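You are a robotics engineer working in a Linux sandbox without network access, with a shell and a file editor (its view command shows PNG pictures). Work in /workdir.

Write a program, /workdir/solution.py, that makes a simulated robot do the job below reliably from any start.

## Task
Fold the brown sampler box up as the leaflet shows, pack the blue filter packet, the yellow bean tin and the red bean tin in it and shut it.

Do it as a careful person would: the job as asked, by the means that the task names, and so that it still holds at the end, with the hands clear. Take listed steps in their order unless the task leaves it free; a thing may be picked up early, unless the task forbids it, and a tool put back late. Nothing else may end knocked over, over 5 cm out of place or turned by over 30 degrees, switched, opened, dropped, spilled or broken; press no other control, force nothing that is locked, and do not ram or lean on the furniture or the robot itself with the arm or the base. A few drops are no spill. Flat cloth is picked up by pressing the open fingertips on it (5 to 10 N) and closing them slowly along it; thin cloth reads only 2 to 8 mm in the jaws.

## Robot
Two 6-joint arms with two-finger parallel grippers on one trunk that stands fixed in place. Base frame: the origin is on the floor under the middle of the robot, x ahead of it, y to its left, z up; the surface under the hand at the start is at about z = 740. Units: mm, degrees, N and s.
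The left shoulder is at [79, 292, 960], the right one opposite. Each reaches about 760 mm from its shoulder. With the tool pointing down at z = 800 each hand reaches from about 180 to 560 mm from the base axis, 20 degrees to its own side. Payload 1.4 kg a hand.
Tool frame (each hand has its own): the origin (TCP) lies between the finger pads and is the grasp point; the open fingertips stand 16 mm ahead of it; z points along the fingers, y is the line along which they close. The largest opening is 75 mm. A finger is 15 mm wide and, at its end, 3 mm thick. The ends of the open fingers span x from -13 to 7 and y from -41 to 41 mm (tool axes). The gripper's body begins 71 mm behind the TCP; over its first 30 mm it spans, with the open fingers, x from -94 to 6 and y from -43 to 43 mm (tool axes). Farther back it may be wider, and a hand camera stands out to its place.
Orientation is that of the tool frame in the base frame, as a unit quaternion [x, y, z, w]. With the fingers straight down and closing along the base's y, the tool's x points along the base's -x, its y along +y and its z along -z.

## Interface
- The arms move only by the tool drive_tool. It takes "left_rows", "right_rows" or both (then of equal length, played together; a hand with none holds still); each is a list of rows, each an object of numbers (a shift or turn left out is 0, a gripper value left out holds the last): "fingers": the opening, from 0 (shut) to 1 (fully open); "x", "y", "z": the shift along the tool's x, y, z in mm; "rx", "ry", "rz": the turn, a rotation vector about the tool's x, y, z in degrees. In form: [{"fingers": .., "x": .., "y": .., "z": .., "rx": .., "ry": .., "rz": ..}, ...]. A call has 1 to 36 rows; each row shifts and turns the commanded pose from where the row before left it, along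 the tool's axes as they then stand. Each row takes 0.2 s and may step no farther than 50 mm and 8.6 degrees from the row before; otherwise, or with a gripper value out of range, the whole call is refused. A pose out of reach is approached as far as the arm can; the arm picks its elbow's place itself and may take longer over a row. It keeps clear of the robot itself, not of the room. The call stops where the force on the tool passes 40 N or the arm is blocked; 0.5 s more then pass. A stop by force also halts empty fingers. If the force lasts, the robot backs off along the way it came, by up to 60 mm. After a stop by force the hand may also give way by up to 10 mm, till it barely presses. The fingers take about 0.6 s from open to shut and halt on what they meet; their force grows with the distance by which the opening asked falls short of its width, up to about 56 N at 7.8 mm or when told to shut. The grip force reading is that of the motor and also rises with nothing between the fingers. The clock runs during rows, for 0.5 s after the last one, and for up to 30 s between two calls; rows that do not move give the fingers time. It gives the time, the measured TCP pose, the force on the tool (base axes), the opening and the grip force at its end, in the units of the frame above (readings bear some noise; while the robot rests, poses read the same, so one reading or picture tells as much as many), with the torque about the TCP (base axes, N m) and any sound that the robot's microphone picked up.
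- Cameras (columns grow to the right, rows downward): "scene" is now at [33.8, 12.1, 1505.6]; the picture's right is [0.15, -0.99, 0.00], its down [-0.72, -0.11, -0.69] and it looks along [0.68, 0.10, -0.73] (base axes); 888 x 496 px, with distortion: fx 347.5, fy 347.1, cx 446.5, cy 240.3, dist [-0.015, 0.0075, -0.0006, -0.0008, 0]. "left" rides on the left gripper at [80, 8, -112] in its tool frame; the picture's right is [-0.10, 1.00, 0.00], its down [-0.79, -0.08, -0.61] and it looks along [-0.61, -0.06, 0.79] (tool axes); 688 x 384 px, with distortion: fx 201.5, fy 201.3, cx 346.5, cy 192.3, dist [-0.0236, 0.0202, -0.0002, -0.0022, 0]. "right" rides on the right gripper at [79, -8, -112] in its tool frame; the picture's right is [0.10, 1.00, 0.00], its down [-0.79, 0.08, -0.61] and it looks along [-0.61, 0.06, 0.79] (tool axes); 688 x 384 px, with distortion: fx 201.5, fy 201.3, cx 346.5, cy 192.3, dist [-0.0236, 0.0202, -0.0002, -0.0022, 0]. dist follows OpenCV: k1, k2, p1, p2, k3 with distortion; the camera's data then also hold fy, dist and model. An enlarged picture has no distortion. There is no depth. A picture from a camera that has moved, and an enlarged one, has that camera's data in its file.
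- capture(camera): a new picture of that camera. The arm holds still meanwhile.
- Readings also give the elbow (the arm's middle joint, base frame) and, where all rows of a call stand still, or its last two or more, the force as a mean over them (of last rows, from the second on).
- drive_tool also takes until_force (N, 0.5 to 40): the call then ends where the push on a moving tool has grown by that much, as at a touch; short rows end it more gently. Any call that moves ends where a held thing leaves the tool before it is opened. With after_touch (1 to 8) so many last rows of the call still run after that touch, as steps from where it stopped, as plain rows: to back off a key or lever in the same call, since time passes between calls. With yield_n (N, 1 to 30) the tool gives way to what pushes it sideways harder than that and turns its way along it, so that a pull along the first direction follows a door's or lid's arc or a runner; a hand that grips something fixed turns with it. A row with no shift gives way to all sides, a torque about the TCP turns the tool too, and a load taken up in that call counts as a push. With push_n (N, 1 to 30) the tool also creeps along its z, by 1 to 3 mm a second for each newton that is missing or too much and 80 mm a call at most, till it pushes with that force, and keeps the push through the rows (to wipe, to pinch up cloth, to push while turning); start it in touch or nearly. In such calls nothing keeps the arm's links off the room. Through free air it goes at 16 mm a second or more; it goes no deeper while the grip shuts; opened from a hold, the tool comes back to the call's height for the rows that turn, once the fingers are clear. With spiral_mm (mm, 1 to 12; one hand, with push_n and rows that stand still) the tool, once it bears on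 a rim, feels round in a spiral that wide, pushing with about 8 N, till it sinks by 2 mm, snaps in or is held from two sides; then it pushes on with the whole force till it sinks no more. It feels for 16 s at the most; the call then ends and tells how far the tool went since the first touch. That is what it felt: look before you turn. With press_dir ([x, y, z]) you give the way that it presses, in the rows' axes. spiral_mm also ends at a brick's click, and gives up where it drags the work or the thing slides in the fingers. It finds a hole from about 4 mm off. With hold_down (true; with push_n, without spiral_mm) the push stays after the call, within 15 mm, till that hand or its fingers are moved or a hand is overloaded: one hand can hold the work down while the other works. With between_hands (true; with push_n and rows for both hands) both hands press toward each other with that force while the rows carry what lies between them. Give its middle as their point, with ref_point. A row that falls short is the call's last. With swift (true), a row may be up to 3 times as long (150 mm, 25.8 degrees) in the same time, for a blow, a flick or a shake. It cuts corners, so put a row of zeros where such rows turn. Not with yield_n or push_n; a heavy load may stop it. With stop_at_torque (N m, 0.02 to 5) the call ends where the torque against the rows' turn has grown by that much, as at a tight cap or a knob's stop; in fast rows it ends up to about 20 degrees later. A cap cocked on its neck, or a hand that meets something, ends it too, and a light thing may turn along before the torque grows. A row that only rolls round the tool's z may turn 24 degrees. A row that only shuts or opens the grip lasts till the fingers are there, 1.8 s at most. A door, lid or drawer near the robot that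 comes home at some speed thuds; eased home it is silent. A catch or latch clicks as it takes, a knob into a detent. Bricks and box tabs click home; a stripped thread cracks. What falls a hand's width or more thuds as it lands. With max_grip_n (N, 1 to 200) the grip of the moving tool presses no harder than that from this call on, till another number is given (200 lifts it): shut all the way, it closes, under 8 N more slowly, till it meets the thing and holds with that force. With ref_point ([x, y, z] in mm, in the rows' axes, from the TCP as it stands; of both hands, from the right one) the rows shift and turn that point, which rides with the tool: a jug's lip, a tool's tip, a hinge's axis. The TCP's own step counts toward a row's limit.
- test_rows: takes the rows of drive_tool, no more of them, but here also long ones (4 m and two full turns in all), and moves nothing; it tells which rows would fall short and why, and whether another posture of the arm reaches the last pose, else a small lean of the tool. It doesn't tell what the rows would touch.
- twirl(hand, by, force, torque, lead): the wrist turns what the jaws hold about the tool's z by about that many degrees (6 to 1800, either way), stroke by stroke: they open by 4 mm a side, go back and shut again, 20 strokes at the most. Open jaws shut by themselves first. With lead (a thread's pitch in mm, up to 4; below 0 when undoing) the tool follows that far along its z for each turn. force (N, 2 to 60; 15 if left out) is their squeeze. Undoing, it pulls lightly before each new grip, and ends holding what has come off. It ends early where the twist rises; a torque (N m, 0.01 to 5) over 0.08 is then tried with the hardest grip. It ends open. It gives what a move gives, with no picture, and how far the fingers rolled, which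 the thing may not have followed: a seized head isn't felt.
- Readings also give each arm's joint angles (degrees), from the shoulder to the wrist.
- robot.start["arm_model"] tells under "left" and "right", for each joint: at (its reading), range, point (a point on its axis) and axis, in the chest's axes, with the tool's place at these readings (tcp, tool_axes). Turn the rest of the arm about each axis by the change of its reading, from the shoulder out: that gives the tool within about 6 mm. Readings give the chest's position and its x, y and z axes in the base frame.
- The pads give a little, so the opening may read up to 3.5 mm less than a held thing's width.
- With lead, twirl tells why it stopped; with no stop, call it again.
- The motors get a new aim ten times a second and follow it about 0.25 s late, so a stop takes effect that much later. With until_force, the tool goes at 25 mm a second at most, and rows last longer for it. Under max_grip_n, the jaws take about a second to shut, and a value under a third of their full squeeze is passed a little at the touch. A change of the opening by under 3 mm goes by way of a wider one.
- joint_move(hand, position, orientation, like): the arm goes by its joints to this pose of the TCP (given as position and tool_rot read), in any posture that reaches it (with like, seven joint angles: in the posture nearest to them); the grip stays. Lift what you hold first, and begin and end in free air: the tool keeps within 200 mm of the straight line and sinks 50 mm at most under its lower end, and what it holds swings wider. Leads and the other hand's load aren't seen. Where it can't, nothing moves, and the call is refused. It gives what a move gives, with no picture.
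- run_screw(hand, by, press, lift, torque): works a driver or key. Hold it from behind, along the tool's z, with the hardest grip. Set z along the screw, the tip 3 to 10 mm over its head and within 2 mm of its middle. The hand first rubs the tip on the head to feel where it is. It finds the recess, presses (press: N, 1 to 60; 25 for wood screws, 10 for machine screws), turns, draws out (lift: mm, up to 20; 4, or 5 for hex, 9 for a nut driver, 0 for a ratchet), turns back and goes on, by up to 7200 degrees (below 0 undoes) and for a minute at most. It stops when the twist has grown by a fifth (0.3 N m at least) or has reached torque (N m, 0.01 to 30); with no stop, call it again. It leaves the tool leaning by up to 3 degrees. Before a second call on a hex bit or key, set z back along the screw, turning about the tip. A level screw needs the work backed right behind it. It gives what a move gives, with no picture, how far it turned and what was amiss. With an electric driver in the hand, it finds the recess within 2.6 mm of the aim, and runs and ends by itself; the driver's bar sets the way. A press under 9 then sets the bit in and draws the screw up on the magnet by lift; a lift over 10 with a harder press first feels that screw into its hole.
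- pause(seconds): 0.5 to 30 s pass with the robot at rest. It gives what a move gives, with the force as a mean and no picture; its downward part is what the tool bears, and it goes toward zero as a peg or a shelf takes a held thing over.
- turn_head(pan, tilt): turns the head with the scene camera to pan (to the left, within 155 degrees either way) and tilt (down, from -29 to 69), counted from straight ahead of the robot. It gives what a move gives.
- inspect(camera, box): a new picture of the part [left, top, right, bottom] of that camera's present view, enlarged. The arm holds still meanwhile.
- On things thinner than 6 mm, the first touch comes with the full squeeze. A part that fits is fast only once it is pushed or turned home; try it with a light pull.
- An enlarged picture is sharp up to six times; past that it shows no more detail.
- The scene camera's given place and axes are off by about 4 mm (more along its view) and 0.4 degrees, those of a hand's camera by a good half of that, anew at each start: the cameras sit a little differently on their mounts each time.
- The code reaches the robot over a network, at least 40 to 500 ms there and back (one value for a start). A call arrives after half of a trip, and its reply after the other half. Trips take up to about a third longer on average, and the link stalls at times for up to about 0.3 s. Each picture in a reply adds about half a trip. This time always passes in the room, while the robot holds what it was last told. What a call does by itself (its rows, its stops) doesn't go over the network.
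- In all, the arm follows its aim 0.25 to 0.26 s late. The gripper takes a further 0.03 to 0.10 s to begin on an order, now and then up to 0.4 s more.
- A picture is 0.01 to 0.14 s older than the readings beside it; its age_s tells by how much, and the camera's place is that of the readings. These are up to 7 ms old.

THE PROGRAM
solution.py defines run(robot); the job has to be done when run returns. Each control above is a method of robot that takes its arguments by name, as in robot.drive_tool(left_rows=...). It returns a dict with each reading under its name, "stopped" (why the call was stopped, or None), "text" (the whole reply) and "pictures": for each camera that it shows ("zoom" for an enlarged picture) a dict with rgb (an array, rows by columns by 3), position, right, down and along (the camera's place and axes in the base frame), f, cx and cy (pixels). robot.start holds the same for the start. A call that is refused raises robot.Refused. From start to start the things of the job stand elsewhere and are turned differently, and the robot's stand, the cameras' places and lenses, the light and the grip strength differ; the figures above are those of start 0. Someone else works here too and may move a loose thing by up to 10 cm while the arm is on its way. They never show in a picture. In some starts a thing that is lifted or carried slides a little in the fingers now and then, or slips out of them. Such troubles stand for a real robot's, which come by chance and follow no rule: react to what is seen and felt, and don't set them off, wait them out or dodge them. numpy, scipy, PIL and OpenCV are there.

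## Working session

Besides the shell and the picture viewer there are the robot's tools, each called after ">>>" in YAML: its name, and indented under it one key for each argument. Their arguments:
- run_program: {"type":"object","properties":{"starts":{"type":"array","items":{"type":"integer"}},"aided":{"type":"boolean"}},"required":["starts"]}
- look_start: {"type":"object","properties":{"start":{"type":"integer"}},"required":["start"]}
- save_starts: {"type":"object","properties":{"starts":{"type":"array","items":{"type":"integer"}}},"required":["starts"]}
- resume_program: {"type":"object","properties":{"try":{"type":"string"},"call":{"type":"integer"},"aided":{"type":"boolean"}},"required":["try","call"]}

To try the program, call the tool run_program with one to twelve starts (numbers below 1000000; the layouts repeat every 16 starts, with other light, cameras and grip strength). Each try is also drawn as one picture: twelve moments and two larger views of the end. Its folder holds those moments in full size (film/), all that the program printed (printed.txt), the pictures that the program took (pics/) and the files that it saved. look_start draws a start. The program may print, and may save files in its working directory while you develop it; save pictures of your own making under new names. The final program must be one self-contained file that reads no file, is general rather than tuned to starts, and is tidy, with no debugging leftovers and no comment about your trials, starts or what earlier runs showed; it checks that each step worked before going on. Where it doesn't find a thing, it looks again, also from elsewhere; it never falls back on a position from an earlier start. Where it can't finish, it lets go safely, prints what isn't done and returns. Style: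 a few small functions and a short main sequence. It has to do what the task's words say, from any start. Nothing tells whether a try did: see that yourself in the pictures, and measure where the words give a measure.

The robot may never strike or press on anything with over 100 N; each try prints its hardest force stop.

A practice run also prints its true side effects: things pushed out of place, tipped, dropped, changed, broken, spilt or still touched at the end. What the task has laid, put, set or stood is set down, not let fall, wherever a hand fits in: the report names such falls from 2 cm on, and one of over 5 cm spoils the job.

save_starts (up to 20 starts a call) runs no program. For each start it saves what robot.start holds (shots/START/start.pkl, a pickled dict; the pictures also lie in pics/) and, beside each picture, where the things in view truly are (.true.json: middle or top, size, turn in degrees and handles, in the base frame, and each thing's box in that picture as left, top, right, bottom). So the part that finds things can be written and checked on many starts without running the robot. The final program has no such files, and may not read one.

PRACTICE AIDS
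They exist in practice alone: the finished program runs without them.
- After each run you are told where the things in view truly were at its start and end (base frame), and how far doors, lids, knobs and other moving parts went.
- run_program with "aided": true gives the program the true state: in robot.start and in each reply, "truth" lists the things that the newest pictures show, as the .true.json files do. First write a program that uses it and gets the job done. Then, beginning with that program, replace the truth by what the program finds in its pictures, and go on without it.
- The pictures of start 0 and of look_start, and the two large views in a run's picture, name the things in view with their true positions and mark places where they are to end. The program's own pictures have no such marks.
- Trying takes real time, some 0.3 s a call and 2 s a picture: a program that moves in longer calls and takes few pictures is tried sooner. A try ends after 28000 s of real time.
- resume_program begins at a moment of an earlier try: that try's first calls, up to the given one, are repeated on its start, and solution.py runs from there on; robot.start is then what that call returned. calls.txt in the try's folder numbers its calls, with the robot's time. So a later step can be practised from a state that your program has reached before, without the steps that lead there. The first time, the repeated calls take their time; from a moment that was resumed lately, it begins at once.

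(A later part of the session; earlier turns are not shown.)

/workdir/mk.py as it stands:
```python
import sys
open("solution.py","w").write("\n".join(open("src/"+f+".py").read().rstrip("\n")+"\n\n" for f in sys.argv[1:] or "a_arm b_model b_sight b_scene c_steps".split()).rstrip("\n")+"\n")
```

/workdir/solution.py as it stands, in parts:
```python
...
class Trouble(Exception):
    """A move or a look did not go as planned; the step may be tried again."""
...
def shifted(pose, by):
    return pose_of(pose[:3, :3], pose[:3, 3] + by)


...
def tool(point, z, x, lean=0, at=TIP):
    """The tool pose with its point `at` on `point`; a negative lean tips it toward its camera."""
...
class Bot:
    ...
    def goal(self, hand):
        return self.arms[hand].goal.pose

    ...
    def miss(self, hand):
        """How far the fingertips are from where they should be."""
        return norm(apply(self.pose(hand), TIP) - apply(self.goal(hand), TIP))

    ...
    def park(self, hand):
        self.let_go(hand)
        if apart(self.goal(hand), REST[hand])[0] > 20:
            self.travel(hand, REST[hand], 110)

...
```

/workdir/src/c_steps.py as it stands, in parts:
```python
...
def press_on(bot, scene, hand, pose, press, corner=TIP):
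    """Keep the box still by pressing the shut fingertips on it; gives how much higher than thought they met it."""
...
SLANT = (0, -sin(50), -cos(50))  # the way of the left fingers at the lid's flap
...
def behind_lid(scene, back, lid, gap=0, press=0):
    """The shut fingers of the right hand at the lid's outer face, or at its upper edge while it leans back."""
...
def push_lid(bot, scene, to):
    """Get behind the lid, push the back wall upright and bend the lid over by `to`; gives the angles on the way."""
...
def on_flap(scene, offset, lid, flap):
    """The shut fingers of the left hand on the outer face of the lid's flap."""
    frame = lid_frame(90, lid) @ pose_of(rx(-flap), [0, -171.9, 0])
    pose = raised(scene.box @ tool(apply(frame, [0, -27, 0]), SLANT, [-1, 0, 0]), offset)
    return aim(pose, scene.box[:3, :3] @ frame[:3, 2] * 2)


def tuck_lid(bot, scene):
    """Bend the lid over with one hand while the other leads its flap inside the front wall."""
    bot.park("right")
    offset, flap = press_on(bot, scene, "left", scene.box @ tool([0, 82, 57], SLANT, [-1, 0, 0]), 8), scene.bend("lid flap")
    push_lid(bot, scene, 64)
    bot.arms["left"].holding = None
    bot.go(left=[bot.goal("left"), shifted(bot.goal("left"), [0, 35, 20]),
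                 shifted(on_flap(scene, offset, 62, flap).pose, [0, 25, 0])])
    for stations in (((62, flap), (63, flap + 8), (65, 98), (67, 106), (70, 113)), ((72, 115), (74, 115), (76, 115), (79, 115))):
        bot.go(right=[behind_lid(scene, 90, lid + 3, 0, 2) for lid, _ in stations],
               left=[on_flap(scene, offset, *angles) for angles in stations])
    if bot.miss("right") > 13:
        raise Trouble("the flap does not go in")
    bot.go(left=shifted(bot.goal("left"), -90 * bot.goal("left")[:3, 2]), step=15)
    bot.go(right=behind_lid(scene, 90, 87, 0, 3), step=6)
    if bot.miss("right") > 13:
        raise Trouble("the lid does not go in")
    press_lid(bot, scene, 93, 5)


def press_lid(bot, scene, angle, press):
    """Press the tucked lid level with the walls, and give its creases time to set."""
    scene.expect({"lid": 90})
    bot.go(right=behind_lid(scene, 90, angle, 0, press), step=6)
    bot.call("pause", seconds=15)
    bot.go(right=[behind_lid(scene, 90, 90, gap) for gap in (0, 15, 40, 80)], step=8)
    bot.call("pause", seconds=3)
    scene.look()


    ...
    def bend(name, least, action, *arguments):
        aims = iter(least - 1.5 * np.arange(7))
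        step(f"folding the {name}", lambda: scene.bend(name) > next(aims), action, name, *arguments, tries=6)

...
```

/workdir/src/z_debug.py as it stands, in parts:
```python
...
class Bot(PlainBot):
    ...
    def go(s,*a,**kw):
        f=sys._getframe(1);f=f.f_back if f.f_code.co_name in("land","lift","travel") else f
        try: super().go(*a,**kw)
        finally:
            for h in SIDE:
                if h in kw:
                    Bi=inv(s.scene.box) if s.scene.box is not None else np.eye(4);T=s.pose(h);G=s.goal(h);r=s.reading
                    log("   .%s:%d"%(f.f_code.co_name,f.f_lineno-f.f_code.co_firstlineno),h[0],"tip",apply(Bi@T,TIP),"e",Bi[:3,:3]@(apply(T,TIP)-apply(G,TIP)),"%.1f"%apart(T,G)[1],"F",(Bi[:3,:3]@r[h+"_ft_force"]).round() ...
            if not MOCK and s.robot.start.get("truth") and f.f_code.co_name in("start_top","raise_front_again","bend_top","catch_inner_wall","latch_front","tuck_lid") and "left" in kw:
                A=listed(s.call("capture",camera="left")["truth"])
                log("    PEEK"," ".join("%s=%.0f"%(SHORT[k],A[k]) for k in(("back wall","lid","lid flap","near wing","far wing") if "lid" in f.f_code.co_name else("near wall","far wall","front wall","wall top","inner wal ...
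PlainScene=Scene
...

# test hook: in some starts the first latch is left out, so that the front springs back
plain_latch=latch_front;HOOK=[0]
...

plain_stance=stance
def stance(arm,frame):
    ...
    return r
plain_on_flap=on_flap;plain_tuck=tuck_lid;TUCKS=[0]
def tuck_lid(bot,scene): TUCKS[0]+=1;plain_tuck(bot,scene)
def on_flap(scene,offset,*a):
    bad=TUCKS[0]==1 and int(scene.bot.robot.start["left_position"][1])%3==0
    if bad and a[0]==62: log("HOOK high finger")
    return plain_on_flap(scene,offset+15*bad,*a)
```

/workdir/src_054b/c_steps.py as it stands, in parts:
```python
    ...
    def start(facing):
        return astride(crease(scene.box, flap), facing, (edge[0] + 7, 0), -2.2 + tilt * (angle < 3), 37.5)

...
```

View /workdir/tmp/a.png

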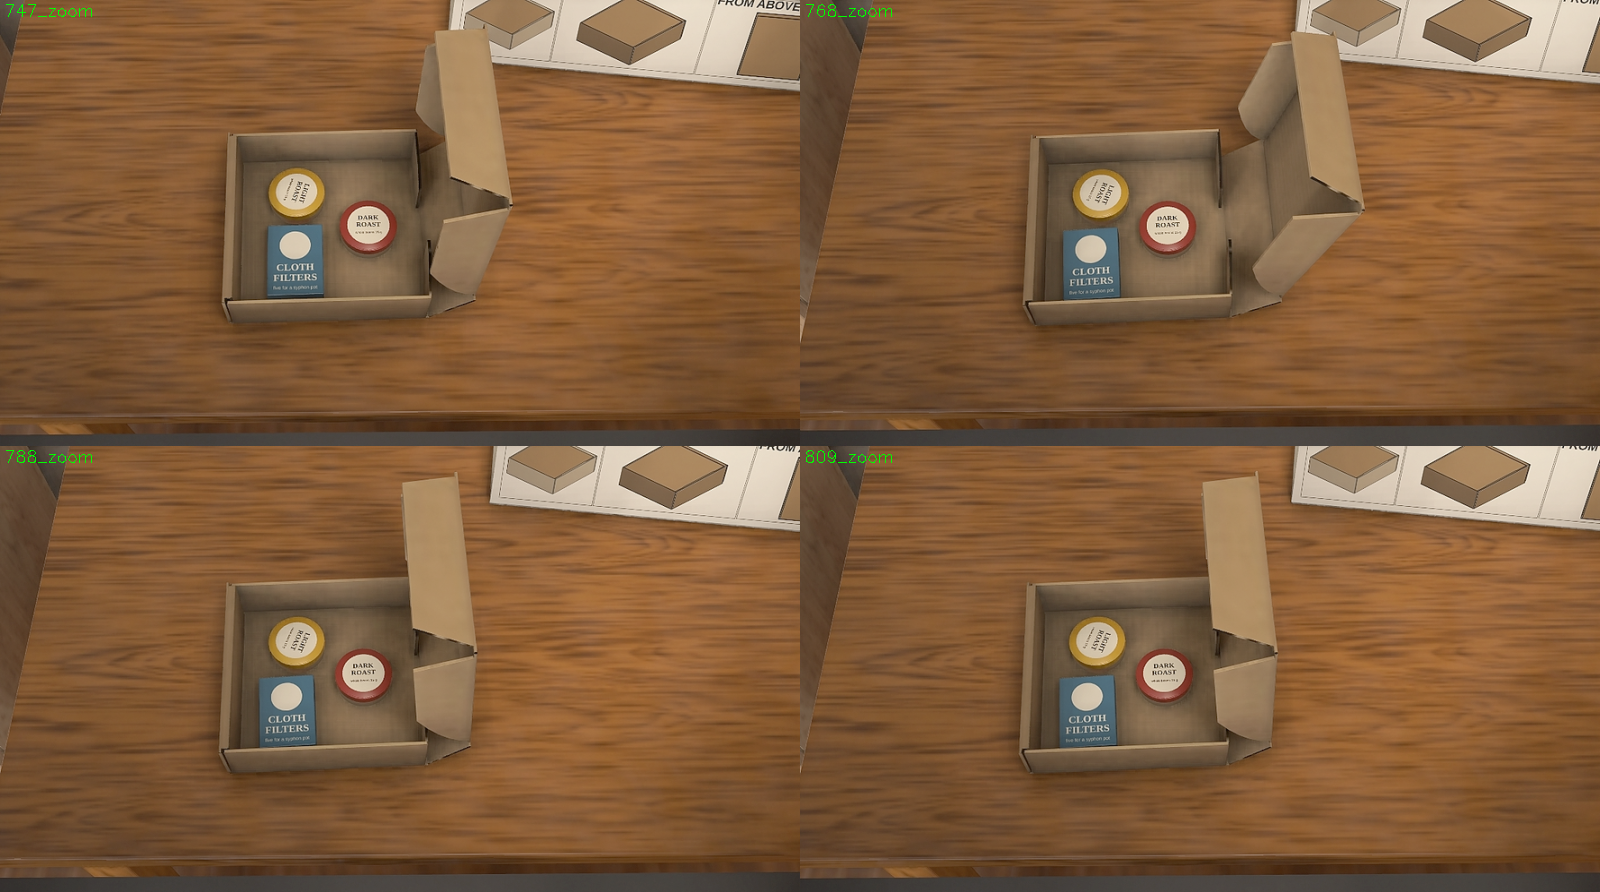

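```bash
cd /workdir; python3 - <<'E'
p='src/c_steps.py';s=open(p).read()
a=s.index('def tuck_lid(');b=s.index('def press_lid(')
s=s[:a]+'''def lead_flap(bot, scene, offset):
    """Bend the flap inward while the lid comes down; tells whether it has passed the front wall."""
    flap = scene.bend("lid flap")
    before = shifted(on_flap(scene, offset, 62, flap).pose, [0, 25, 0])
    bot.go(right=behind_lid(scene, 90, 64, 0, 1.2),
           left=[bot.goal("left"), shifted(bot.goal("left"), [0, 35, 20]), before])
    for stations in (((62, flap), (63, flap + 8), (65, 98), (67, 106), (70, 113)),
                     ((72, 115), (74, 115), (76, 115), (79, 115))):
        bot.go(right=[behind_lid(scene, 90, lid + 3, 0, 2) for lid, _ in stations],
               left=[on_flap(scene, offset, *angles) for angles in stations])
    return bot.miss("right") < 13


def tuck_lid(bot, scene):
    """Bend the lid over with one hand while the other leads its flap inside the front wall."""
    bot.park("right")
    offset = press_on(bot, scene, "left", scene.box @ tool([0, 82, 57], SLANT, [-1, 0, 0]), 8)
    push_lid(bot, scene, 64)
    bot.arms["left"].holding = None
    if not any(lead_flap(bot, scene, offset - lower) for lower in (0, 7, 13)):
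        raise Trouble("the flap does not go in")
    bot.go(left=shifted(bot.goal("left"), -90 * bot.goal("left")[:3, 2]), step=15)
    bot.go(right=behind_lid(scene, 90, 87, 0, 3), step=6)
    if bot.miss("right") > 13:
        raise Trouble("the lid does not go in")
    press_lid(bot, scene, 93, 5)


'''+s[b:]
open(p,'w').write(s)
p='src/z_debug.py';s=open(p).read()
open('src/z_hooks.py','w').write(s[s.index('plain_on_flap='):].replace('bad=TUCKS[0]==1 and int(scene.bot.robot.start["left_position"][1])%3==0','bad=TUCKS[0]==1'))
a=s.index('# test hook');b=s.index('plain_stance=');c=s.index('plain_on_flap=')
s=s[:a]+s[b:c]
s=s.replace('"latch_front","tuck_lid")','"latch_front","tuck_lid","lead_flap")').replace('if "lid" in f.f_code.co_name','if f.f_code.co_name in("tuck_lid","lead_flap")')
open(p,'w').write(s)
E
cat src/z_hooks.py; python3 mk.py a_arm b_model b_sight b_scene c_steps z_debug; timeout 500 python3 mock.py 0 9 2>&1 | tail -5; grep -c HOOK solution.py; grep -n "lead_flap" tmp/mock/log.txt | tail -8 | cut -c1-150
```

```text
plain_on_flap=on_flap;plain_tuck=tuck_lid;TUCKS=[0]
def tuck_lid(bot,scene): TUCKS[0]+=1;plain_tuck(bot,scene)
def on_flap(scene,offset,*a):
    bad=TUCKS[0]==1
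    if bad and a[0]==62: log("HOOK high finger")
    return plain_on_flap(scene,offset+15*bad,*a)
   ('folding the far front ear', 'turn_ear') wrists 189 joint 17 (J4) tipped 5 minx 332
   ('folding the far wing', 'clamp') wrists 734 joint 3 (J4) tipped 1 minx 478
START 9
  t 960 calls 511
   ('folding the far wing', 'clamp') wrists 723 joint 3 (J4) tipped 0 minx 434
0
514:503    .lead_flap:8 l tip [-0.4 67.4 62.4] e [-0.4 -3.3  3.3] 1.1 F [0 0 0] w 2.5 g 0
515:503    .lead_flap:8 r tip [ 0.1 47.7 73.4] e [ 0.1 -1.1 -2.8] 0.4 F [0 0 0] w 2.5 g 0
1030:501    .lead_flap:4 l tip [ -0.  101.5 111.5] e [-0.  0. -0.] 0.0 F [0 0 0] w 2.5 g 0
1031:501    .lead_flap:4 r tip [  0.4  35.5 118.5] e [ 0.4  0.7 -1. ] 0.1 F [0 0 0] w 2.5 g 0
1032:502    .lead_flap:8 l tip [-0.3 65.9 86.7] e [-0.3 -2.7  2.5] 0.9 F [0 0 0] w 2.5 g 0
1033:502    .lead_flap:8 r tip [ 0.4 43.5 96.3] e [ 0.4 -0.  -2.2] 0.2 F [0 0 0] w 2.5 g 0
1034:503    .lead_flap:8 l tip [-0.3 67.6 62.1] e [-0.3 -3.1  3.2] 1.1 F [0 0 0] w 2.5 g 0
1035:503    .lead_flap:8 r tip [ 0.1 47.6 73.6] e [ 0.1 -1.2 -2.6] 0.4 F [0 0 0] w 2.5 g 0
```

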